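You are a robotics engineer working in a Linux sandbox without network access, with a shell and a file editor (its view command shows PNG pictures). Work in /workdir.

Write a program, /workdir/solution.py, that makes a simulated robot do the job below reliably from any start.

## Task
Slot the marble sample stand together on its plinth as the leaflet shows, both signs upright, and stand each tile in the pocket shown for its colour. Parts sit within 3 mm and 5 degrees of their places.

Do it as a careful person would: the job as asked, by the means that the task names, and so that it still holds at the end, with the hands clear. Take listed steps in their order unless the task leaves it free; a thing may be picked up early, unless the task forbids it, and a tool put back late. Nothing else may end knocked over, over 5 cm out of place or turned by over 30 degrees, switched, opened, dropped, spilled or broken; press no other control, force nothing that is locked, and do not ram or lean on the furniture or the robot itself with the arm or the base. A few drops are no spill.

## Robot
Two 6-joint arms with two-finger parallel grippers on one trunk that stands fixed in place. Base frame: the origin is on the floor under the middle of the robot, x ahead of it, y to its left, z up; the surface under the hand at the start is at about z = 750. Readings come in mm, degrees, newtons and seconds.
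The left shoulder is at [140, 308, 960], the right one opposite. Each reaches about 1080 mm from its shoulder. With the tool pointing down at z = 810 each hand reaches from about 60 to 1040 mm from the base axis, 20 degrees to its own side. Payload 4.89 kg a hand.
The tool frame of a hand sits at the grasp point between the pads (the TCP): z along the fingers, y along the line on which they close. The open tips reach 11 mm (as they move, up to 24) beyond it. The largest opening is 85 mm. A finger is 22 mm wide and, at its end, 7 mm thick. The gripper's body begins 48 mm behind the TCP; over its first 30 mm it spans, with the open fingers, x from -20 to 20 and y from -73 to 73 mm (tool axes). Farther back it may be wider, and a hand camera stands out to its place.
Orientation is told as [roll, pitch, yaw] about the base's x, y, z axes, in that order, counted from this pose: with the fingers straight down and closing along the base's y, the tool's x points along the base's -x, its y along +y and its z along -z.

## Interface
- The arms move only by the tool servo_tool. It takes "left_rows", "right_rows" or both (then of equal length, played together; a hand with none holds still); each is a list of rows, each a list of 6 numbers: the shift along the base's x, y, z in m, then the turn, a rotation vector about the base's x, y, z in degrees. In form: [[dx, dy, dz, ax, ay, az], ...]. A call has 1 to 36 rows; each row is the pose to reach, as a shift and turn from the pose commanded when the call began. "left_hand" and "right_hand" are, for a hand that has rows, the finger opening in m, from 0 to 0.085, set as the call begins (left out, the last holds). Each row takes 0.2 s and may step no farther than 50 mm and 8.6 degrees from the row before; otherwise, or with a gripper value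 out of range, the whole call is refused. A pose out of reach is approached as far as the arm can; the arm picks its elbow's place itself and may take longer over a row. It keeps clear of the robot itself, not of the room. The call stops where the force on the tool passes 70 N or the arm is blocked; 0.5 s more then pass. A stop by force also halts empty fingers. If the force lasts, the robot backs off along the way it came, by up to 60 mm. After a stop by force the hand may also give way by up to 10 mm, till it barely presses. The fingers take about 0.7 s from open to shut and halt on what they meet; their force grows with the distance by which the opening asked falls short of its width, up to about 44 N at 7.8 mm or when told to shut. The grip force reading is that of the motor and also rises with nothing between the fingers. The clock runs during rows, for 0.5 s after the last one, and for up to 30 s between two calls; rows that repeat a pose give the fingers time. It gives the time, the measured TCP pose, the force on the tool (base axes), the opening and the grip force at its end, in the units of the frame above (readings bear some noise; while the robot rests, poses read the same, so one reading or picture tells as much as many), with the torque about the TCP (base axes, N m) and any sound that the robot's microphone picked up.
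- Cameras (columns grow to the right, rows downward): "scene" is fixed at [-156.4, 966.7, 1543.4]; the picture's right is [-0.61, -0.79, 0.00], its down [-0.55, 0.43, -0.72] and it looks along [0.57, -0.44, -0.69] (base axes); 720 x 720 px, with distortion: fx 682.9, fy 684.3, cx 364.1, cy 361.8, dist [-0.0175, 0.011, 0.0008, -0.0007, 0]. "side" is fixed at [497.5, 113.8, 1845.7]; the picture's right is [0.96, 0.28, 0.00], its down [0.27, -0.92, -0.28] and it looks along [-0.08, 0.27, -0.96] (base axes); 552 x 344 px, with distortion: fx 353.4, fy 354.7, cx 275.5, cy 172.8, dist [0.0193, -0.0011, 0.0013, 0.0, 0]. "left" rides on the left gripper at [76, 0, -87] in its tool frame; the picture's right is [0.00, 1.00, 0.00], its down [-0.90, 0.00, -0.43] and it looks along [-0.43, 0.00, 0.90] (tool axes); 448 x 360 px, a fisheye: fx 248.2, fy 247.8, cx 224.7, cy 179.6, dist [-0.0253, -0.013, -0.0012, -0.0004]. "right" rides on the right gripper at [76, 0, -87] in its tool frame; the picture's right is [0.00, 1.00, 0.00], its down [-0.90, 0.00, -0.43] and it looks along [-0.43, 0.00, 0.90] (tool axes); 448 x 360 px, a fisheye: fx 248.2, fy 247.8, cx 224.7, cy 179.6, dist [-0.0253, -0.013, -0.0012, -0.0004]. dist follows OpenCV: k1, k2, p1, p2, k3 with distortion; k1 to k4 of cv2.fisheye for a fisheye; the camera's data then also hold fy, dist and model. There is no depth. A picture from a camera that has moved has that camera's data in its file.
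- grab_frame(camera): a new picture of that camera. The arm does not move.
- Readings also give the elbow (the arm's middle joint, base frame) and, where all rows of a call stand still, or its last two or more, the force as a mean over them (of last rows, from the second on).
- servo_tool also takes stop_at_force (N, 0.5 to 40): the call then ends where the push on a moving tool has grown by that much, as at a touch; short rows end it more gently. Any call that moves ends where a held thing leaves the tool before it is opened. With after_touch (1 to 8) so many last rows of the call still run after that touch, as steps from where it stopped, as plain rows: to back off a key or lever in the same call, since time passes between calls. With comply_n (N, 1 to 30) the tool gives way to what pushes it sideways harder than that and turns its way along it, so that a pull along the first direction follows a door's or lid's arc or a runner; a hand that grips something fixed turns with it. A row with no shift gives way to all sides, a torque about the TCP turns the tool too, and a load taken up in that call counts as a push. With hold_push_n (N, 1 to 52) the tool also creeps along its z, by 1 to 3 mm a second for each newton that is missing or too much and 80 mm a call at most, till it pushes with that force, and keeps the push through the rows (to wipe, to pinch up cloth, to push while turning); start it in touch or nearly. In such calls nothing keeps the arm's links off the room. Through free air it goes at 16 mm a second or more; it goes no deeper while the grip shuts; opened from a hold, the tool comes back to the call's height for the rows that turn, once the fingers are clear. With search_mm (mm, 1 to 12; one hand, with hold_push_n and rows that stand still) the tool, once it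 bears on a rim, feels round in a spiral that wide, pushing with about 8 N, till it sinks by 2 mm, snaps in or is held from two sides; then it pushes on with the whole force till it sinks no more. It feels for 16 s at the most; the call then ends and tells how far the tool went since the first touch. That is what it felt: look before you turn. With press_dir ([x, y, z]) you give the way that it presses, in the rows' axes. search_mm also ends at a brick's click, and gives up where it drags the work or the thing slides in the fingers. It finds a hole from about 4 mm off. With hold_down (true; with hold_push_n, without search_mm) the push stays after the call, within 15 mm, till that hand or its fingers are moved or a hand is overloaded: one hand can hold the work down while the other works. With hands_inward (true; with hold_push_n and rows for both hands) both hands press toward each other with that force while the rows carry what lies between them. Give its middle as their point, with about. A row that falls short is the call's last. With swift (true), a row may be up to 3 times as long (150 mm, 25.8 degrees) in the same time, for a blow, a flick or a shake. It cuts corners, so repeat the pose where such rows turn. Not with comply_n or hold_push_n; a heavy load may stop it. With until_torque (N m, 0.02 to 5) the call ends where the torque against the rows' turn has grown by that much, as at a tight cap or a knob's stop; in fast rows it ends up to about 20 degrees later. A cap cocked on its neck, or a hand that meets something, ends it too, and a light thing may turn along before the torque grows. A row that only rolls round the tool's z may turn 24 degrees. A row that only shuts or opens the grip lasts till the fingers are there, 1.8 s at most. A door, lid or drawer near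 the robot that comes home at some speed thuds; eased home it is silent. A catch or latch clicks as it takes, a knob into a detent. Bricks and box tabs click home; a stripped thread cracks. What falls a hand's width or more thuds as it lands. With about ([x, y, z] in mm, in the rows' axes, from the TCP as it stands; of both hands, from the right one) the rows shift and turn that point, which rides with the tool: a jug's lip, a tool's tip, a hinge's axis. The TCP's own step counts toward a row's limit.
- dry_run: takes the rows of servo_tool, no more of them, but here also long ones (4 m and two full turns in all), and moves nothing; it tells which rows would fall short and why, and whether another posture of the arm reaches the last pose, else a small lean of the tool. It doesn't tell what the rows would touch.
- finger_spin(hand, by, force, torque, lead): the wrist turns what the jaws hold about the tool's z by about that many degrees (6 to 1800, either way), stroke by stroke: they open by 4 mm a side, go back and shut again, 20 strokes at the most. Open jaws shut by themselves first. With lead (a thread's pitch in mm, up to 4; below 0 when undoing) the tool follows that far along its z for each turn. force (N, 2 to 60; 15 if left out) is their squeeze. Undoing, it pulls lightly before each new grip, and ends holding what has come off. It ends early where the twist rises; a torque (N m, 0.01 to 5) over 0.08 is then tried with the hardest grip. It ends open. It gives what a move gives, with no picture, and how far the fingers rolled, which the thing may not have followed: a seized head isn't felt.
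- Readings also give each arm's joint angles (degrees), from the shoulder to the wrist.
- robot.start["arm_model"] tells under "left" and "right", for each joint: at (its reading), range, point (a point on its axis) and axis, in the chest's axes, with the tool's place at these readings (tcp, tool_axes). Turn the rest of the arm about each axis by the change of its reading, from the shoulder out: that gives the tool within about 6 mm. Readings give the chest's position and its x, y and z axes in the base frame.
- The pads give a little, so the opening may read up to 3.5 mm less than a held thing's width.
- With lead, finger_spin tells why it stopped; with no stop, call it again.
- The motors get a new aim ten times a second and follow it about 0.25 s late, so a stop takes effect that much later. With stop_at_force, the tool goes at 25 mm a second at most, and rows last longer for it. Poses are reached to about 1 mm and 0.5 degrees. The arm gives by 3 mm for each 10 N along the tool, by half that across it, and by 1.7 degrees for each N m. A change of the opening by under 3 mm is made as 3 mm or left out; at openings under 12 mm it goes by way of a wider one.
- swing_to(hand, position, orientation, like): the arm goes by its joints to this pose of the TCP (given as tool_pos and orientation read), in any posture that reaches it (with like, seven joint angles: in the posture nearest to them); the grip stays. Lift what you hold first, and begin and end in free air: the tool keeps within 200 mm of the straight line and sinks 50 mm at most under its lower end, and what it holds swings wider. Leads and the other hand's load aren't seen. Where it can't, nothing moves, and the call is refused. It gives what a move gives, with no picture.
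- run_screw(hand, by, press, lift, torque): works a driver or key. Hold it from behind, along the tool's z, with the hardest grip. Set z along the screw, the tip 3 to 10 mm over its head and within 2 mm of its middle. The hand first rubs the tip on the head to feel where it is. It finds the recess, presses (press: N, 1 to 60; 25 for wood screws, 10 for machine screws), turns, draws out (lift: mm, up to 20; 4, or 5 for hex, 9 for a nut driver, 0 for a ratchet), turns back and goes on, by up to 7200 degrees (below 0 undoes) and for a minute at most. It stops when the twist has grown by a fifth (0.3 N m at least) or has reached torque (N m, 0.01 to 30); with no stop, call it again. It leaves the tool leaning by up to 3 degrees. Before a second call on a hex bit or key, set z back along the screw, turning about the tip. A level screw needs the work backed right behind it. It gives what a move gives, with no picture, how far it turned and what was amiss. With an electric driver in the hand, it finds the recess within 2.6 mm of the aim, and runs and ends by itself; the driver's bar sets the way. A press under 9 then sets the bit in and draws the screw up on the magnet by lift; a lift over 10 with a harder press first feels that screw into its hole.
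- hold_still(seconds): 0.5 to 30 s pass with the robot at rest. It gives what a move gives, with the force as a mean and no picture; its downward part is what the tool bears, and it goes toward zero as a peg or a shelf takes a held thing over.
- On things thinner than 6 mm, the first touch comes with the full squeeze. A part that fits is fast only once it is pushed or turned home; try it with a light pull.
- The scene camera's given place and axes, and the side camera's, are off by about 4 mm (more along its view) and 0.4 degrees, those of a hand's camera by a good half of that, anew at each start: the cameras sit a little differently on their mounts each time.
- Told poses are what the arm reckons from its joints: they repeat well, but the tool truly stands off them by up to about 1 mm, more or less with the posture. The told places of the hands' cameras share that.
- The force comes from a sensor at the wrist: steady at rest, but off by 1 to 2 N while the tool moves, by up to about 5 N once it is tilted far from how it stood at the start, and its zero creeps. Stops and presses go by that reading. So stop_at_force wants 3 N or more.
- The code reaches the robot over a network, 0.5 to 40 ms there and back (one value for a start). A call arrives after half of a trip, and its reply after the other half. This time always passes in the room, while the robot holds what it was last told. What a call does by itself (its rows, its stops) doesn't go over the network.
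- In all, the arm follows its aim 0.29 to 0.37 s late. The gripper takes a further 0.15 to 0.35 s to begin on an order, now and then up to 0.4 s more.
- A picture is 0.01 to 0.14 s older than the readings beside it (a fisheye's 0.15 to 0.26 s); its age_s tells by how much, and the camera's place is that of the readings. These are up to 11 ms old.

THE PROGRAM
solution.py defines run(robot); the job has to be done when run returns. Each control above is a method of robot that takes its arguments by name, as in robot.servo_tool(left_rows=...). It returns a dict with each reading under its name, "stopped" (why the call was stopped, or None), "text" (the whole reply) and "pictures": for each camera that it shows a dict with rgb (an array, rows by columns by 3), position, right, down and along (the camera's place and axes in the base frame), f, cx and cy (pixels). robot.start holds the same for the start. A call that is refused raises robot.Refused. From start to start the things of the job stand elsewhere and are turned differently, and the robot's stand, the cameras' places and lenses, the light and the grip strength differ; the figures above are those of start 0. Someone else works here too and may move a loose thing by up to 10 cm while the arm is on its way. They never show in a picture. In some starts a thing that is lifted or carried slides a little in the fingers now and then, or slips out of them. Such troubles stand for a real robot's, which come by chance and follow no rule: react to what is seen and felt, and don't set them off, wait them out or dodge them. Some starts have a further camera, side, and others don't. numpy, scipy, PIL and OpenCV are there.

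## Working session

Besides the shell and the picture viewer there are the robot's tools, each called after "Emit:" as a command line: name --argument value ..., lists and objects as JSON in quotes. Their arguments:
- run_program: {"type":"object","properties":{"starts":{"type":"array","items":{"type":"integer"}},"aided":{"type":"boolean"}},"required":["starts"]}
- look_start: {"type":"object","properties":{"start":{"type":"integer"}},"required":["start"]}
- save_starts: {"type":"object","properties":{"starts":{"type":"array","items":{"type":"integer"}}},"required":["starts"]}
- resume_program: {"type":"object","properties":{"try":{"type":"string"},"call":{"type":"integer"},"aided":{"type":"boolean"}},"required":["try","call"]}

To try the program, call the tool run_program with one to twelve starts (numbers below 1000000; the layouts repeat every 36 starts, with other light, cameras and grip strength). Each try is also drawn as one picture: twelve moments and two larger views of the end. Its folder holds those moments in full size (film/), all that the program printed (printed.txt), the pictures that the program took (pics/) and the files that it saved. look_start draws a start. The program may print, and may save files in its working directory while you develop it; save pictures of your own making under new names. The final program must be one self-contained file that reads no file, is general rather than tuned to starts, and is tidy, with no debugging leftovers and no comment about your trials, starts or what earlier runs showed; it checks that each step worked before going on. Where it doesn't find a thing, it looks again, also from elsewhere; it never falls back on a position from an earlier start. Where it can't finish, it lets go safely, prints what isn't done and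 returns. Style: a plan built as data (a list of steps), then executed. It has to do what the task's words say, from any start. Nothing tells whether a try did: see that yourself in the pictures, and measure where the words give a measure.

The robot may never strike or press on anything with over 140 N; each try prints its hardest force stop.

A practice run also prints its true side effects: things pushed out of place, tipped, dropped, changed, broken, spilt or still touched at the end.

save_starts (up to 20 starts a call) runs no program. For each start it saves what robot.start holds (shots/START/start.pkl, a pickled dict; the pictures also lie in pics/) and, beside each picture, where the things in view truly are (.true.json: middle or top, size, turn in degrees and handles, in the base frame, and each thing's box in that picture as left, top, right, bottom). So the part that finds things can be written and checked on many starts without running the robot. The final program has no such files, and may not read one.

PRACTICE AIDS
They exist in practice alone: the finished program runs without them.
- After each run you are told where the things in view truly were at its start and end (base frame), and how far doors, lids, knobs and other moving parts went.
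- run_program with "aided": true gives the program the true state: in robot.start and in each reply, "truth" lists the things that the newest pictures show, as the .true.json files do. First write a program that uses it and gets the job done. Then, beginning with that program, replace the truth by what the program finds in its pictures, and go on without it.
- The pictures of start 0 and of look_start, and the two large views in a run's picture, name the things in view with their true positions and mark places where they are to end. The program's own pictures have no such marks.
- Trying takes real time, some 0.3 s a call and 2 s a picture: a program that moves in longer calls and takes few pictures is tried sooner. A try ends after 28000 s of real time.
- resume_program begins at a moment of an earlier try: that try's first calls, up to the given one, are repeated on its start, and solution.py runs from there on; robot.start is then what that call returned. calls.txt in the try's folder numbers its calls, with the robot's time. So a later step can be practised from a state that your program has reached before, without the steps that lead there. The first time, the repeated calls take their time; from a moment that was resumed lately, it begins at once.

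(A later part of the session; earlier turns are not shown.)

Emit:
run_program --starts '[0,1,2,3,6,11,16,20,27,30]' --aided true

```text
start 0: the program ran to its end; ended at 32 s after 20 calls; force stops 0; side effects: none; picture: runs/008_start0/film.png
truly, at the start (base frame, mm): slate plinth middle [522.0, 461.0, 760.0], turned 178.0 degrees; stepped side middle [543.0, 845.0, 829.0], turned -90.0 degrees; stepped side middle [477.0, 64.0, 829.0], turned -97.0 degrees; sample rail middle [334.0, 684.0, 774.0], turned -115.0 degrees; white marble tile middle [531.0, 234.0, 784.0], turned -97.0 degrees; pink marble tile middle [488.0, 765.0, 784.0], turned -90.0 degrees; yellow marble tile middle [461.0, 146.0, 784.0], turned -97.0 degrees; sample rail middle [661.0, 746.0, 761.0], turned 94.0 degrees; red marble tile middle [558.0, 670.0, 784.0], turned -90.0 degrees; green marble tile middle [412.0, 248.0, 784.0], turned -97.0 degrees; blue marble tile middle [558.0, 765.0, 784.0], turned -90.0 degrees; sample rail middle [344.0, 180.0, 774.0], turned -97.0 degrees; orange marble tile middle [521.0, 140.0, 784.0], turned -97.0 degrees; purple marble tile middle [472.0, 241.0, 784.0], turned -97.0 degrees; black marble tile middle [488.0, 670.0, 784.0], turned -90.0 degrees; header sign middle [587.0, 152.0, 779.0], turned -97.0 degrees
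truly, at the end (base frame, mm): slate plinth middle [522.0, 461.0, 760.0], turned 178.0 degrees; stepped side middle [543.0, 845.0, 829.0], turned -90.0 degrees; stepped side middle [477.0, 64.0, 829.0], turned -97.0 degrees; sample rail middle [334.0, 684.0, 774.0], turned -115.0 degrees; white marble tile middle [531.0, 234.0, 784.0], turned -97.0 degrees; pink marble tile middle [488.0, 765.0, 784.0], turned -90.0 degrees; yellow marble tile middle [461.0, 146.0, 784.0], turned -97.0 degrees; sample rail middle [661.0, 746.0, 761.0], turned 94.0 degrees; red marble tile middle [558.0, 670.0, 784.0], turned -90.0 degrees; green marble tile middle [412.0, 248.0, 784.0], turned -97.0 degrees; blue marble tile middle [558.0, 765.0, 784.0], turned -90.0 degrees; sample rail middle [344.0, 180.0, 774.0], turned -97.0 degrees; orange marble tile middle [521.0, 140.0, 784.0], turned -97.0 degrees; purple marble tile middle [472.0, 241.0, 784.0], turned -97.0 degrees; black marble tile middle [488.0, 670.0, 784.0], turned -90.0 degrees; header sign middle [587.0, 152.0, 779.0], turned -97.0 degrees

start 1: the program ran to its end; ended at 35 s after 22 calls; force stops 0; side effects: none; picture: runs/008_start1/film.png
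truly, at the start (base frame, mm): slate plinth middle [750.0, -103.0, 760.0], turned -133.0 degrees; stepped side middle [1033.0, 171.0, 829.0], turned -134.0 degrees; stepped side middle [466.0, -378.0, 829.0], turned -137.0 degrees; sample rail middle [834.0, 223.0, 774.0], turned -134.0 degrees; white marble tile middle [618.0, -284.0, 784.0], turned -137.0 degrees; pink marble tile middle [938.0, 151.0, 784.0], turned -134.0 degrees; yellow marble tile middle [507.0, -305.0, 784.0], turned -137.0 degrees; sample rail middle [906.0, 211.0, 774.0], turned 54.0 degrees; red marble tile middle [924.0, 34.0, 784.0], turned -134.0 degrees; green marble tile middle [536.0, -196.0, 784.0], turned -137.0 degrees; blue marble tile middle [989.0, 103.0, 784.0], turned -134.0 degrees; sample rail middle [391.0, -221.0, 774.0], turned -138.0 degrees; orange marble tile middle [548.0, -349.0, 784.0], turned -137.0 degrees; purple marble tile middle [577.0, -240.0, 784.0], turned -137.0 degrees; black marble tile middle [873.0, 82.0, 784.0], turned -134.0 degrees; header sign middle [607.0, -383.0, 779.0], turned -137.0 degrees
truly, at the end (base frame, mm): slate plinth middle [750.0, -103.0, 760.0], turned -133.0 degrees; stepped side middle [1033.0, 171.0, 829.0], turned -134.0 degrees; stepped side middle [466.0, -378.0, 829.0], turned -137.0 degrees; sample rail middle [834.0, 223.0, 774.0], turned -134.0 degrees; white marble tile middle [618.0, -284.0, 784.0], turned -137.0 degrees; pink marble tile middle [938.0, 151.0, 784.0], turned -134.0 degrees; yellow marble tile middle [507.0, -305.0, 784.0], turned -137.0 degrees; sample rail middle [906.0, 211.0, 774.0], turned 54.0 degrees; red marble tile middle [924.0, 34.0, 784.0], turned -134.0 degrees; green marble tile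 middle [536.0, -196.0, 784.0], turned -137.0 degrees; blue marble tile middle [989.0, 103.0, 784.0], turned -134.0 degrees; sample rail middle [391.0, -221.0, 774.0], turned -138.0 degrees; orange marble tile middle [548.0, -349.0, 784.0], turned -137.0 degrees; purple marble tile middle [577.0, -240.0, 784.0], turned -137.0 degrees; black marble tile middle [873.0, 82.0, 784.0], turned -134.0 degrees; header sign middle [607.0, -383.0, 779.0], turned -137.0 degrees

start 2: the program ran to its end; ended at 37 s after 21 calls; force stops 0; side effects: none; picture: runs/008_start2/film.png
truly, at the start (base frame, mm): slate plinth middle [647.0, 391.0, 760.0], turned 94.0 degrees; stepped side middle [629.0, 792.0, 829.0], turned -93.0 degrees; stepped side middle [608.0, 5.0, 829.0], turned -90.0 degrees; sample rail middle [452.0, 693.0, 774.0], turned 86.0 degrees; white marble tile middle [643.0, 180.0, 784.0], turned -90.0 degrees; pink marble tile middle [570.0, 714.0, 784.0], turned -93.0 degrees; yellow marble tile middle [583.0, 85.0, 784.0], turned -90.0 degrees; sample rail middle [501.0, 697.0, 774.0], turned -93.0 degrees; red marble tile middle [636.0, 616.0, 784.0], turned -93.0 degrees; green marble tile middle [523.0, 180.0, 784.0], turned -90.0 degrees; blue marble tile middle [640.0, 711.0, 784.0], turned -93.0 degrees; sample rail middle [402.0, 195.0, 761.0], turned 86.0 degrees; orange marble tile middle [643.0, 85.0, 784.0], turned -90.0 degrees; purple marble tile middle [583.0, 180.0, 784.0], turned -90.0 degrees; black marble tile middle [566.0, 619.0, 784.0], turned -93.0 degrees; header sign middle [708.0, 105.0, 779.0], turned -90.0 degrees
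truly, at the end (base frame, mm): slate plinth middle [647.0, 391.0, 760.0], turned 94.0 degrees; stepped side middle [629.0, 792.0, 829.0], turned -93.0 degrees; stepped side middle [608.0, 5.0, 829.0], turned -90.0 degrees; sample rail middle [452.0, 693.0, 774.0], turned 86.0 degrees; white marble tile middle [643.0, 180.0, 784.0], turned -90.0 degrees; pink marble tile middle [570.0, 714.0, 784.0], turned -93.0 degrees; yellow marble tile middle [583.0, 85.0, 784.0], turned -90.0 degrees; sample rail middle [501.0, 697.0, 774.0], turned -93.0 degrees; red marble tile middle [636.0, 616.0, 784.0], turned -93.0 degrees; green marble tile middle [523.0, 180.0, 784.0], turned -90.0 degrees; blue marble tile middle [640.0, 711.0, 784.0], turned -93.0 degrees; sample rail middle [402.0, 195.0, 761.0], turned 86.0 degrees; orange marble tile middle [643.0, 85.0, 784.0], turned -90.0 degrees; purple marble tile middle [583.0, 180.0, 784.0], turned -90.0 degrees; black marble tile middle [566.0, 619.0, 784.0], turned -93.0 degrees; header sign middle [708.0, 105.0, 779.0], turned -90.0 degrees

start 3: the program ran to its end; ended at 46 s after 24 calls; force stops 0; side effects: none; picture: runs/008_start3/film.png
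truly, at the start (base frame, mm): slate plinth middle [513.0, 389.0, 760.0], turned -90.0 degrees; stepped side middle [557.0, 777.0, 829.0], turned -97.0 degrees; stepped side middle [502.0, 6.0, 829.0], turned -89.0 degrees; sample rail middle [327.0, 771.0, 772.0], turned 101.0 degrees; white marble tile middle [534.0, 182.0, 784.0], turned -89.0 degrees; pink marble tile middle [492.0, 704.0, 784.0], turned -97.0 degrees; yellow marble tile middle [476.0, 86.0, 784.0], turned -89.0 degrees; sample rail middle [422.0, 693.0, 774.0], turned -97.0 degrees; red marble tile middle [550.0, 601.0, 784.0], turned -97.0 degrees; green marble tile middle [414.0, 179.0, 784.0], turned -89.0 degrees; blue marble tile middle [562.0, 696.0, 784.0], turned -97.0 degrees; sample rail middle [351.0, 189.0, 774.0], turned 102.0 degrees; orange marble tile middle [536.0, 87.0, 784.0], turned -89.0 degrees; purple marble tile middle [474.0, 181.0, 784.0], turned -89.0 degrees; black marble tile middle [480.0, 610.0, 784.0], turned -97.0 degrees; header sign middle [600.0, 108.0, 779.0], turned -89.0 degrees
truly, at the end (base frame, mm): slate plinth middle [513.0, 389.0, 760.0], turned -90.0 degrees; stepped side middle [557.0, 777.0, 829.0], turned -97.0 degrees; stepped side middle [502.0, 6.0, 829.0], turned -89.0 degrees; sample rail middle [327.0, 771.0, 772.0], turned 101.0 degrees; white marble tile middle [534.0, 182.0, 784.0], turned -89.0 degrees; pink marble tile middle [492.0, 704.0, 784.0], turned -97.0 degrees; yellow marble tile middle [476.0, 86.0, 784.0], turned -89.0 degrees; sample rail middle [422.0, 693.0, 774.0], turned -97.0 degrees; red marble tile middle [550.0, 601.0, 784.0], turned -97.0 degrees; green marble tile middle [414.0, 179.0, 784.0], turned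 -89.0 degrees; blue marble tile middle [562.0, 696.0, 784.0], turned -97.0 degrees; sample rail middle [351.0, 189.0, 774.0], turned 102.0 degrees; orange marble tile middle [536.0, 87.0, 784.0], turned -89.0 degrees; purple marble tile middle [474.0, 181.0, 784.0], turned -89.0 degrees; black marble tile middle [480.0, 610.0, 784.0], turned -97.0 degrees; header sign middle [600.0, 108.0, 779.0], turned -89.0 degrees

start 6: the program ran to its end; ended at 38 s after 22 calls; force stops 0; side effects: none; picture: runs/008_start6/film.png
truly, at the start (base frame, mm): slate plinth middle [598.0, 443.0, 760.0], turned -83.0 degrees; stepped side middle [599.0, 849.0, 829.0], turned -99.0 degrees; stepped side middle [561.0, 53.0, 829.0], turned -91.0 degrees; sample rail middle [384.0, 690.0, 774.0], turned 95.0 degrees; white marble tile middle [598.0, 228.0, 784.0], turned -91.0 degrees; pink marble tile middle [532.0, 779.0, 784.0], turned -99.0 degrees; yellow marble tile middle [537.0, 134.0, 784.0], turned -91.0 degrees; sample rail middle [462.0, 770.0, 774.0], turned -99.0 degrees; red marble tile middle [586.0, 674.0, 784.0], turned -99.0 degrees; green marble tile middle [478.0, 229.0, 784.0], turned -91.0 degrees; blue marble tile middle [601.0, 768.0, 784.0], turned -99.0 degrees; sample rail middle [374.0, 236.0, 773.0], turned -116.0 degrees; orange marble tile middle [597.0, 133.0, 784.0], turned -91.0 degrees; purple marble tile middle [538.0, 229.0, 784.0], turned -91.0 degrees; black marble tile middle [517.0, 685.0, 784.0], turned -99.0 degrees; header sign middle [662.0, 152.0, 779.0], turned -91.0 degrees
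truly, at the end (base frame, mm): slate plinth middle [598.0, 443.0, 760.0], turned -83.0 degrees; stepped side middle [599.0, 849.0, 829.0], turned -99.0 degrees; stepped side middle [561.0, 53.0, 829.0], turned -91.0 degrees; sample rail middle [384.0, 690.0, 774.0], turned 95.0 degrees; white marble tile middle [598.0, 228.0, 784.0], turned -91.0 degrees; pink marble tile middle [532.0, 779.0, 784.0], turned -99.0 degrees; yellow marble tile middle [537.0, 134.0, 784.0], turned -91.0 degrees; sample rail middle [462.0, 770.0, 774.0], turned -99.0 degrees; red marble tile middle [586.0, 674.0, 784.0], turned -99.0 degrees; green marble tile middle [478.0, 229.0, 784.0], turned -91.0 degrees; blue marble tile middle [601.0, 768.0, 784.0], turned -99.0 degrees; sample rail middle [374.0, 236.0, 773.0], turned -116.0 degrees; orange marble tile middle [597.0, 133.0, 784.0], turned -91.0 degrees; purple marble tile middle [538.0, 229.0, 784.0], turned -91.0 degrees; black marble tile middle [517.0, 685.0, 784.0], turned -99.0 degrees; header sign middle [662.0, 152.0, 779.0], turned -91.0 degrees

start 11: the program ran to its end; ended at 45 s after 28 calls; force stops 0; side effects: pressed on cupboard door with the arm or base; picture: runs/008_start11/film.png
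truly, at the start (base frame, mm): slate plinth middle [758.0, -35.0, 760.0], turned 105.0 degrees; stepped side middle [1050.0, 235.0, 829.0], turned -135.0 degrees; stepped side middle [455.0, -323.0, 829.0], turned -137.0 degrees; sample rail middle [852.0, 292.0, 774.0], turned -135.0 degrees; white marble tile middle [607.0, -230.0, 784.0], turned -137.0 degrees; pink marble tile middle [954.0, 217.0, 784.0], turned -135.0 degrees; yellow marble tile middle [496.0, -250.0, 784.0], turned -137.0 degrees; sample rail middle [892.0, 251.0, 774.0], turned -135.0 degrees; red marble tile middle [937.0, 101.0, 784.0], turned -135.0 degrees; green marble tile middle [525.0, -142.0, 784.0], turned -137.0 degrees; blue marble tile middle [1004.0, 168.0, 784.0], turned -135.0 degrees; sample rail middle [422.0, -95.0, 773.0], turned 65.0 degrees; orange marble tile middle [537.0, -294.0, 784.0], turned -137.0 degrees; purple marble tile middle [566.0, -186.0, 784.0], turned -137.0 degrees; black marble tile middle [887.0, 150.0, 784.0], turned -135.0 degrees; header sign middle [596.0, -328.0, 779.0], turned -137.0 degrees
truly, at the end (base frame, mm): slate plinth middle [758.0, -35.0, 760.0], turned 105.0 degrees; stepped side middle [1050.0, 235.0, 829.0], turned -135.0 degrees; stepped side middle [455.0, -323.0, 829.0], turned -137.0 degrees; sample rail middle [852.0, 292.0, 774.0], turned -135.0 degrees; white marble tile middle [607.0, -230.0, 784.0], turned -137.0 degrees; pink marble tile middle [954.0, 217.0, 784.0], turned -135.0 degrees; yellow marble tile middle [496.0, -250.0, 784.0], turned -137.0 degrees; sample rail middle [892.0, 251.0, 774.0], turned -135.0 degrees; red marble tile middle [937.0, 101.0, 784.0], turned -135.0 degrees; green marble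 tile middle [525.0, -142.0, 784.0], turned -137.0 degrees; blue marble tile middle [1004.0, 168.0, 784.0], turned -135.0 degrees; sample rail middle [422.0, -95.0, 773.0], turned 65.0 degrees; orange marble tile middle [537.0, -294.0, 784.0], turned -137.0 degrees; purple marble tile middle [566.0, -186.0, 784.0], turned -137.0 degrees; black marble tile middle [887.0, 150.0, 784.0], turned -135.0 degrees; header sign middle [596.0, -328.0, 779.0], turned -137.0 degrees

start 16: the program ran to its end; ended at 40 s after 24 calls; force stops 0; side effects: none; picture: runs/008_start16/film.png
truly, at the start (base frame, mm): slate plinth middle [766.0, 34.0, 760.0], turned 145.0 degrees; stepped side middle [1058.0, 341.0, 829.0], turned -140.0 degrees; stepped side middle [504.0, -214.0, 829.0], turned -135.0 degrees; sample rail middle [866.0, 414.0, 774.0], turned -140.0 degrees; white marble tile middle [653.0, -115.0, 784.0], turned -135.0 degrees; pink marble tile middle [962.0, 331.0, 784.0], turned -140.0 degrees; yellow marble tile middle [543.0, -140.0, 784.0], turned -135.0 degrees; sample rail middle [974.0, 440.0, 774.0], turned -138.0 degrees; red marble tile middle [934.0, 217.0, 784.0], turned -140.0 degrees; green marble tile middle [568.0, -30.0, 784.0], turned -135.0 degrees; blue marble tile middle [1007.0, 278.0, 784.0], turned -140.0 degrees; sample rail middle [402.0, -46.0, 773.0], turned -112.0 degrees; orange marble tile middle [585.0, -182.0, 784.0], turned -135.0 degrees; purple marble tile middle [610.0, -73.0, 784.0], turned -135.0 degrees; black marble tile middle [889.0, 270.0, 784.0], turned -140.0 degrees; header sign middle [646.0, -214.0, 779.0], turned -135.0 degrees
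truly, at the end (base frame, mm): slate plinth middle [766.0, 34.0, 760.0], turned 145.0 degrees; stepped side middle [1058.0, 341.0, 829.0], turned -140.0 degrees; stepped side middle [504.0, -214.0, 829.0], turned -135.0 degrees; sample rail middle [866.0, 414.0, 774.0], turned -140.0 degrees; white marble tile middle [653.0, -115.0, 784.0], turned -135.0 degrees; pink marble tile middle [962.0, 331.0, 784.0], turned -140.0 degrees; yellow marble tile middle [543.0, -140.0, 784.0], turned -135.0 degrees; sample rail middle [974.0, 440.0, 774.0], turned -138.0 degrees; red marble tile middle [934.0, 217.0, 784.0], turned -140.0 degrees; green marble tile middle [568.0, -30.0, 784.0], turned -135.0 degrees; blue marble tile middle [1007.0, 278.0, 784.0], turned -140.0 degrees; sample rail middle [402.0, -46.0, 773.0], turned -112.0 degrees; orange marble tile middle [585.0, -182.0, 784.0], turned -135.0 degrees; purple marble tile middle [610.0, -73.0, 784.0], turned -135.0 degrees; black marble tile middle [889.0, 270.0, 784.0], turned -140.0 degrees; header sign middle [646.0, -214.0, 779.0], turned -135.0 degrees

start 20: the program ran to its end; ended at 46 s after 27 calls; force stops 0; side effects: pressed on cupboard with the arm or base; picture: runs/008_start20/film.png
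truly, at the start (base frame, mm): slate plinth middle [781.0, -70.0, 760.0], turned -136.0 degrees; stepped side middle [1087.0, 178.0, 829.0], turned -135.0 degrees; stepped side middle [499.0, -344.0, 829.0], turned -140.0 degrees; sample rail middle [772.0, 158.0, 774.0], turned 68.0 degrees; white marble tile middle [655.0, -257.0, 784.0], turned -140.0 degrees; pink marble tile middle [992.0, 161.0, 784.0], turned -135.0 degrees; yellow marble tile middle [544.0, -273.0, 784.0], turned -140.0 degrees; sample rail middle [930.0, 195.0, 774.0], turned -135.0 degrees; red marble tile middle [974.0, 44.0, 784.0], turned -135.0 degrees; green marble tile middle [577.0, -165.0, 784.0], turned -140.0 degrees; blue marble tile middle [1042.0, 111.0, 784.0], turned -135.0 degrees; sample rail middle [542.0, -75.0, 774.0], turned -146.0 degrees; orange marble tile middle [583.0, -318.0, 784.0], turned -140.0 degrees; purple marble tile middle [616.0, -211.0, 784.0], turned -140.0 degrees; black marble tile middle [925.0, 94.0, 784.0], turned -135.0 degrees; header sign middle [640.0, -355.0, 779.0], turned -140.0 degrees
truly, at the end (base frame, mm): slate plinth middle [781.0, -70.0, 760.0], turned -136.0 degrees; stepped side middle [1087.0, 178.0, 829.0], turned -135.0 degrees; stepped side middle [499.0, -344.0, 829.0], turned -140.0 degrees; sample rail middle [772.0, 158.0, 774.0], turned 68.0 degrees; white marble tile middle [655.0, -257.0, 784.0], turned -140.0 degrees; pink marble tile middle [992.0, 161.0, 784.0], turned -135.0 degrees; yellow marble tile middle [544.0, -273.0, 784.0], turned -140.0 degrees; sample rail middle [930.0, 195.0, 774.0], turned -135.0 degrees; red marble tile middle [974.0, 44.0, 784.0], turned -135.0 degrees; green marble tile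 middle [577.0, -165.0, 784.0], turned -140.0 degrees; blue marble tile middle [1042.0, 111.0, 784.0], turned -135.0 degrees; sample rail middle [542.0, -75.0, 774.0], turned -146.0 degrees; orange marble tile middle [583.0, -318.0, 784.0], turned -140.0 degrees; purple marble tile middle [616.0, -211.0, 784.0], turned -140.0 degrees; black marble tile middle [925.0, 94.0, 784.0], turned -135.0 degrees; header sign middle [640.0, -355.0, 779.0], turned -140.0 degrees

start 27: the program ran to its end; ended at 33 s after 19 calls; force stops 0; side effects: none; picture: runs/008_start27/film.png
truly, at the start (base frame, mm): slate plinth middle [445.0, 603.0, 760.0], turned 0.0 degrees; stepped side middle [493.0, 946.0, 829.0], turned -88.0 degrees; stepped side middle [441.0, 162.0, 829.0], turned -91.0 degrees; sample rail middle [256.0, 742.0, 761.0], turned 91.0 degrees; white marble tile middle [478.0, 337.0, 784.0], turned -91.0 degrees; pink marble tile middle [441.0, 864.0, 784.0], turned -88.0 degrees; yellow marble tile middle [417.0, 242.0, 784.0], turned -91.0 degrees; sample rail middle [363.0, 837.0, 774.0], turned -88.0 degrees; red marble tile middle [514.0, 772.0, 784.0], turned -88.0 degrees; green marble tile middle [358.0, 338.0, 784.0], turned -91.0 degrees; blue marble tile middle [511.0, 867.0, 784.0], turned -88.0 degrees; sample rail middle [297.0, 264.0, 774.0], turned -91.0 degrees; orange marble tile middle [477.0, 242.0, 784.0], turned -91.0 degrees; purple marble tile middle [418.0, 337.0, 784.0], turned -91.0 degrees; black marble tile middle [444.0, 769.0, 784.0], turned -88.0 degrees; header sign middle [542.0, 261.0, 779.0], turned -91.0 degrees
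truly, at the end (base frame, mm): slate plinth middle [445.0, 603.0, 760.0], turned 0.0 degrees; stepped side middle [493.0, 946.0, 829.0], turned -88.0 degrees; stepped side middle [441.0, 162.0, 829.0], turned -91.0 degrees; sample rail middle [256.0, 742.0, 761.0], turned 91.0 degrees; white marble tile middle [478.0, 337.0, 784.0], turned -91.0 degrees; pink marble tile middle [441.0, 864.0, 784.0], turned -88.0 degrees; yellow marble tile middle [417.0, 242.0, 784.0], turned -91.0 degrees; sample rail middle [363.0, 837.0, 774.0], turned -88.0 degrees; red marble tile middle [514.0, 772.0, 784.0], turned -88.0 degrees; green marble tile middle [358.0, 338.0, 784.0], turned -91.0 degrees; blue marble tile middle [511.0, 867.0, 784.0], turned -88.0 degrees; sample rail middle [297.0, 264.0, 774.0], turned -91.0 degrees; orange marble tile middle [477.0, 242.0, 784.0], turned -91.0 degrees; purple marble tile middle [418.0, 337.0, 784.0], turned -91.0 degrees; black marble tile middle [444.0, 769.0, 784.0], turned -88.0 degrees; header sign middle [542.0, 261.0, 779.0], turned -91.0 degrees

start 30: the program ran to its end; ended at 35 s after 22 calls; force stops 0; side effects: none; picture: runs/008_start30/film.png
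truly, at the start (base frame, mm): slate plinth middle [759.0, -67.0, 760.0], turned 52.0 degrees; stepped side middle [1048.0, 213.0, 829.0], turned -140.0 degrees; stepped side middle [457.0, -318.0, 829.0], turned -136.0 degrees; sample rail middle [809.0, 236.0, 774.0], turned 41.0 degrees; white marble tile middle [607.0, -222.0, 784.0], turned -136.0 degrees; pink marble tile middle [951.0, 204.0, 784.0], turned -140.0 degrees; yellow marble tile middle [497.0, -244.0, 784.0], turned -136.0 degrees; sample rail middle [892.0, 243.0, 774.0], turned -140.0 degrees; red marble tile middle [923.0, 89.0, 784.0], turned -140.0 degrees; green marble tile middle [524.0, -135.0, 784.0], turned -136.0 degrees; blue marble tile middle [996.0, 150.0, 784.0], turned -140.0 degrees; sample rail middle [398.0, -129.0, 774.0], turned -140.0 degrees; orange marble tile middle [539.0, -288.0, 784.0], turned -136.0 degrees; purple marble tile middle [566.0, -178.0, 784.0], turned -136.0 degrees; black marble tile middle [878.0, 143.0, 784.0], turned -140.0 degrees; header sign middle [598.0, -320.0, 779.0], turned -136.0 degrees
truly, at the end (base frame, mm): slate plinth middle [759.0, -67.0, 760.0], turned 52.0 degrees; stepped side middle [1048.0, 213.0, 829.0], turned -140.0 degrees; stepped side middle [457.0, -318.0, 829.0], turned -136.0 degrees; sample rail middle [809.0, 236.0, 774.0], turned 41.0 degrees; white marble tile middle [607.0, -222.0, 784.0], turned -136.0 degrees; pink marble tile middle [951.0, 204.0, 784.0], turned -140.0 degrees; yellow marble tile middle [497.0, -244.0, 784.0], turned -136.0 degrees; sample rail middle [892.0, 243.0, 774.0], turned -140.0 degrees; red marble tile middle [923.0, 89.0, 784.0], turned -140.0 degrees; green marble tile middle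 [524.0, -135.0, 784.0], turned -136.0 degrees; blue marble tile middle [996.0, 150.0, 784.0], turned -140.0 degrees; sample rail middle [398.0, -129.0, 774.0], turned -140.0 degrees; orange marble tile middle [539.0, -288.0, 784.0], turned -136.0 degrees; purple marble tile middle [566.0, -178.0, 784.0], turned -136.0 degrees; black marble tile middle [878.0, 143.0, 784.0], turned -140.0 degrees; header sign middle [598.0, -320.0, 779.0], turned -136.0 degrees
```

```bash
cd /workdir; ls runs
```

```text
003_start17
004_start17
005_start17
006_start1
006_start17
007_start1
007_start17
008_start0
008_start1
008_start11
008_start16
008_start2
008_start20
008_start27
008_start3
008_start30
008_start6
```

```bash
cd /workdir && ls && wc -l src/*.py && cat src/a_geom.py
```

```text
base.py
build.py
dev_survey.py
lib.py
m1.pkl
m1.py
m2.py
m3.py
m4.py
m5.py
m6.py
meas.py
mock.py
pics
runs
shots
show.py
solution.py
src
start0
t1.py
tr.py
v
  201 src/a_geom.py
  125 src/b_parts.py
  150 src/c_arm.py
  331 src/d_vision.py
  124 src/e_world.py
  931 total
import itertools
from dataclasses import dataclass
from functools import cache, cached_property

import cv2
import numpy as np
from scipy.optimize import linear_sum_assignment
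from scipy.spatial import cKDTree
from scipy.spatial.transform import Rotation

# ---------------------------------------------------------------- geometry (mm, degrees)

X, Y, Z = np.eye(3)


def unit(v):
    return v / (np.linalg.norm(v, axis=-1, keepdims=True) + 1e-12)


def dot(a, b):
    return (a * b).sum(axis=-1)


def angle_between(a, b):
    return np.degrees(np.arccos(np.clip(dot(a, b), -1, 1)))


def turn(vector):
    """Rotation matrix of a rotation vector, or of many."""
    return Rotation.from_rotvec(np.array(vector, float), degrees=True).as_matrix()


def turn_of(matrix):
    """Rotation vector of a rotation matrix."""
    return Rotation.from_matrix(matrix[:3, :3]).as_rotvec(degrees=True)


def frame(position=(0, 0, 0), rotation=np.eye(3)):
    pose = np.zeros(np.broadcast_shapes(np.shape(position)[:-1], rotation.shape[:-2]) + (4, 4))
    pose[..., :3, :3], pose[..., :3, 3], pose[..., 3, 3] = rotation, position, 1
    return pose


def inverse(pose):
    return frame(-pose[:3, :3].T @ pose[:3, 3], pose[:3, :3].T)


def apply(pose, points):
    return np.asarray(points, float) @ pose[:3, :3].T + pose[:3, 3]


def shifted(pose, shift):
    return frame(pose[..., :3, 3] + shift, pose[..., :3, :3])


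def gap(a, b):
    """Distance and angle between two poses."""
    cosine = (np.trace(a[:3, :3].T @ b[:3, :3]) - 1) / 2
    return np.linalg.norm(a[:3, 3] - b[:3, 3]), np.degrees(np.arccos(np.clip(cosine, -1, 1)))


def blend(a, b, share):
    return frame(a[:3, 3] + share * (b[:3, 3] - a[:3, 3]),
                 turn(share * turn_of(b[:3, :3] @ a[:3, :3].T)) @ a[:3, :3])


def box(size, centre=(0, 0, 0)):
    return np.array([np.subtract(centre, np.divide(size, 2)), np.add(centre, np.divide(size, 2))])


def span(x, y, z):
    return np.array([x, y, z], float).T


class Shape:
    """A solid made of boxes with box-shaped cuts, sampled along its edges and faces."""

    def __init__(self, solids, cuts=(), step=3.0):
        every, self.step = np.array([*solids, *cuts]), step
        self.bounds = np.array([np.min(solids, axis=(0, 1)), np.max(solids, axis=(0, 1))])
        self.centre = self.bounds.mean(axis=0)
        self.size = self.bounds[1] - self.bounds[0]
        self.corners = np.array(list(itertools.product(*self.bounds.T)))
        self.grid = [np.unique(np.clip(every[:, :, k], *self.bounds[:, k]).round(4)) for k in range(3)]
        middles = np.stack(np.meshgrid(*[(g[1:] + g[:-1]) / 2 for g in self.grid], indexing='ij'), axis=-1)
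        inside = ((middles[..., None, :] > every[:, 0]) & (middles[..., None, :] < every[:, 1])).all(axis=-1)
        self.cells = inside[..., :len(solids)].any(axis=-1) & ~inside[..., len(solids):].any(axis=-1)
        self.boxes = self._merge_cells()
        self.points, self.tangents, self.normals = self._sample_edges(step)
        self.skin, self.skin_normals = self._sample_faces(2 * step)

    def _merge_cells(self):
        left, boxes = self.cells.copy(), []
        while left.any():
            low = np.argwhere(left)[0]
            high = low + 1
            for k in np.argsort(self.size):
                while high[k] < left.shape[k] and self.cells[tuple(map(slice, low, high + np.eye(3, dtype=int)[k]))].all():
                    high[k] += 1
            left[tuple(map(slice, low, high))] = False
            boxes.append([[g[i] for g, i in zip(self.grid, end)] for end in (low, high)])
        return np.array(boxes)

    def _sample_edges(self, step):
        points, tangents, normals, axes = [], [], [], np.eye(3)
        for k in range(3):
            i, j = (k + 1) % 3, (k + 2) % 3
            cells = np.pad(self.cells.transpose(i, j, k), ((1, 1), (1, 1), (0, 0)))
            for a, b in np.ndindex(len(self.grid[i]), len(self.grid[j])):
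                around = cells[a:a + 2, b:b + 2].reshape(4, -1)
                start = 0
                for filled, run in itertools.groupby(map(tuple, around.T)):
                    end = start + len(list(run))
                    if sum(filled) == 1:
                        low, high = self.grid[k][start], self.grid[k][end]
                        count = max(1, round((high - low) / step))
                        corner = filled.index(True)
                        for along in low + (np.arange(count) + 0.5) * (high - low) / count:
                            points.append(self.grid[i][a] * axes[i] + self.grid[j][b] * axes[j] + along * axes[k])
                            tangents.append(axes[k])
                            normals.append([axes[i] * (1 - 2 * (corner // 2)), axes[j] * (1 - 2 * (corner % 2))])
                    start = end
        return np.array(points), np.array(tangents), np.array(normals)

    def _sample_faces(self, step):
        points, normals = [], []
        counts = np.maximum(1, np.round(self.size / step)).astype(int)
        lines = [low + (np.arange(n) + 0.5) * size / n for low, size, n in zip(self.bounds[0], self.size, counts)]
        for k, sign in itertools.product(range(3), (-1, 1)):
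            sheet = np.stack(np.meshgrid(*lines[:k], self.grid[k], *lines[k + 1:]), axis=-1).reshape(-1, 3)
            normal = sign * np.eye(3)[k]
            sheet = sheet[self.contains(sheet - 0.01 * normal) & ~self.contains(sheet + 0.01 * normal)]
            points.append(sheet)
            normals.append(np.tile(normal, (len(sheet), 1)))
        return np.vstack(points), np.vstack(normals)

    def contains(self, points):
        return ((points[:, None] >= self.boxes[:, 0]) & (points[:, None] <= self.boxes[:, 1])).all(axis=2).any(axis=1)


def blocks(boxes, pose=np.eye(4), margin=0.0):
    """Oriented boxes, each as its middle, its three axes and its half sizes."""
    boxes = np.asarray(boxes, float)
    axes = np.broadcast_to(pose[:3, :3].T, (len(boxes), 3, 3))
    return np.concatenate([apply(pose, boxes.mean(axis=1))[:, None], axes,
                           (boxes[:, 1:] - boxes[:, :1]) / 2 + margin], axis=1)


def beam(start, end, width, height, across):
    """An oriented box along a line, or many."""
    start, end, across = np.broadcast_arrays(start, end, across)
    along, length = unit(end - start), np.linalg.norm(end - start, axis=-1)
    half = np.stack(np.broadcast_arrays(length, width, height), axis=-1) / 2
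    return np.stack([(start + end) / 2, along, across, np.cross(along, across), half], axis=-2)


def moved(solids, poses):
    """The oriented boxes taken to a pose, or to each of many."""
    turned = solids[..., :4, :] @ np.swapaxes(poses[..., None, :3, :3], -1, -2)
    turned[..., 0, :] += poses[..., None, :3, 3]
    return np.concatenate([turned, np.broadcast_to(solids[..., 4:, :], turned[..., :1, :].shape)], axis=-2)


def extents(solids):
    return (np.abs(solids[..., 1:4, :]) * solids[..., 4, :, None]).sum(axis=-2)


def clearance(moving, fixed, sweep=(0, 0, 0), limit=10.0):
    """For each set of moving boxes, the least room (up to limit) from the fixed ones while it shifts by sweep."""
    shape, count = moving.shape[:-3], moving.shape[-3]
    sweep = np.repeat(np.broadcast_to(sweep, shape + (3,)).reshape(-1, 3), count, axis=0)
    moving = moving.reshape(-1, 5, 3)
    middles, reach, sizes = moving[:, 0] + sweep / 2, extents(moving) + np.abs(sweep) / 2 + limit, extents(fixed)
    near = np.ones((len(moving), len(fixed)), bool)
    for k in range(3):
        near &= np.abs(fixed[:, 0, k] - middles[:, k, None]) < reach[:, k, None] + sizes[:, k]
    i, j = np.nonzero(near)

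    def room(axes):
        spare = np.abs(axes @ (fixed[j, 0] - middles[i])[..., None]) - np.abs(axes @ sweep[i, :, None]) / 2
        for solids in (moving[i], fixed[j]):
            spare -= np.abs(axes @ solids[:, 1:4].transpose(0, 2, 1)) @ solids[:, 4, :, None]
        lengths = np.sqrt(dot(axes, axes))
        return np.where(lengths > 1e-3, spare[..., 0] / (lengths + 1e-9), -np.inf).max(axis=1)

    rooms = room(np.hstack([moving[i, 1:4], fixed[j, 1:4]]))
    i, j, rooms = i[rooms < limit], j[rooms < limit], rooms[rooms < limit]
    way = unit(sweep[i, None])
    crossed = np.cross(np.hstack([moving[i, 1:4], way])[:, :, None], np.hstack([fixed[j, 1:4], way])[:, None])
    least = np.full(len(moving) // count, float(limit))
    np.minimum.at(least, i // count, np.maximum(rooms, room(crossed.reshape(-1, 16, 3))))
    return least.reshape(shape)


def hidden(solids, eye, points):
    """Which of the points the oriented boxes hide from the eye."""
    start = np.einsum('nkj,nj->nk', solids[:, 1:4], eye - solids[:, 0])
    scale = 1 / (((points - eye) @ solids[:, 1:4].reshape(-1, 3).T).reshape(len(points), len(solids), 3) + 1e-9)
    middle, half = -start * scale, (solids[:, 4] - 0.02) * np.abs(scale)
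    enter, leave = (middle - half).max(axis=2), (middle + half).min(axis=2)
    return ((enter < leave) & (leave > 0) & (enter < 0.998)).any(axis=1)
```

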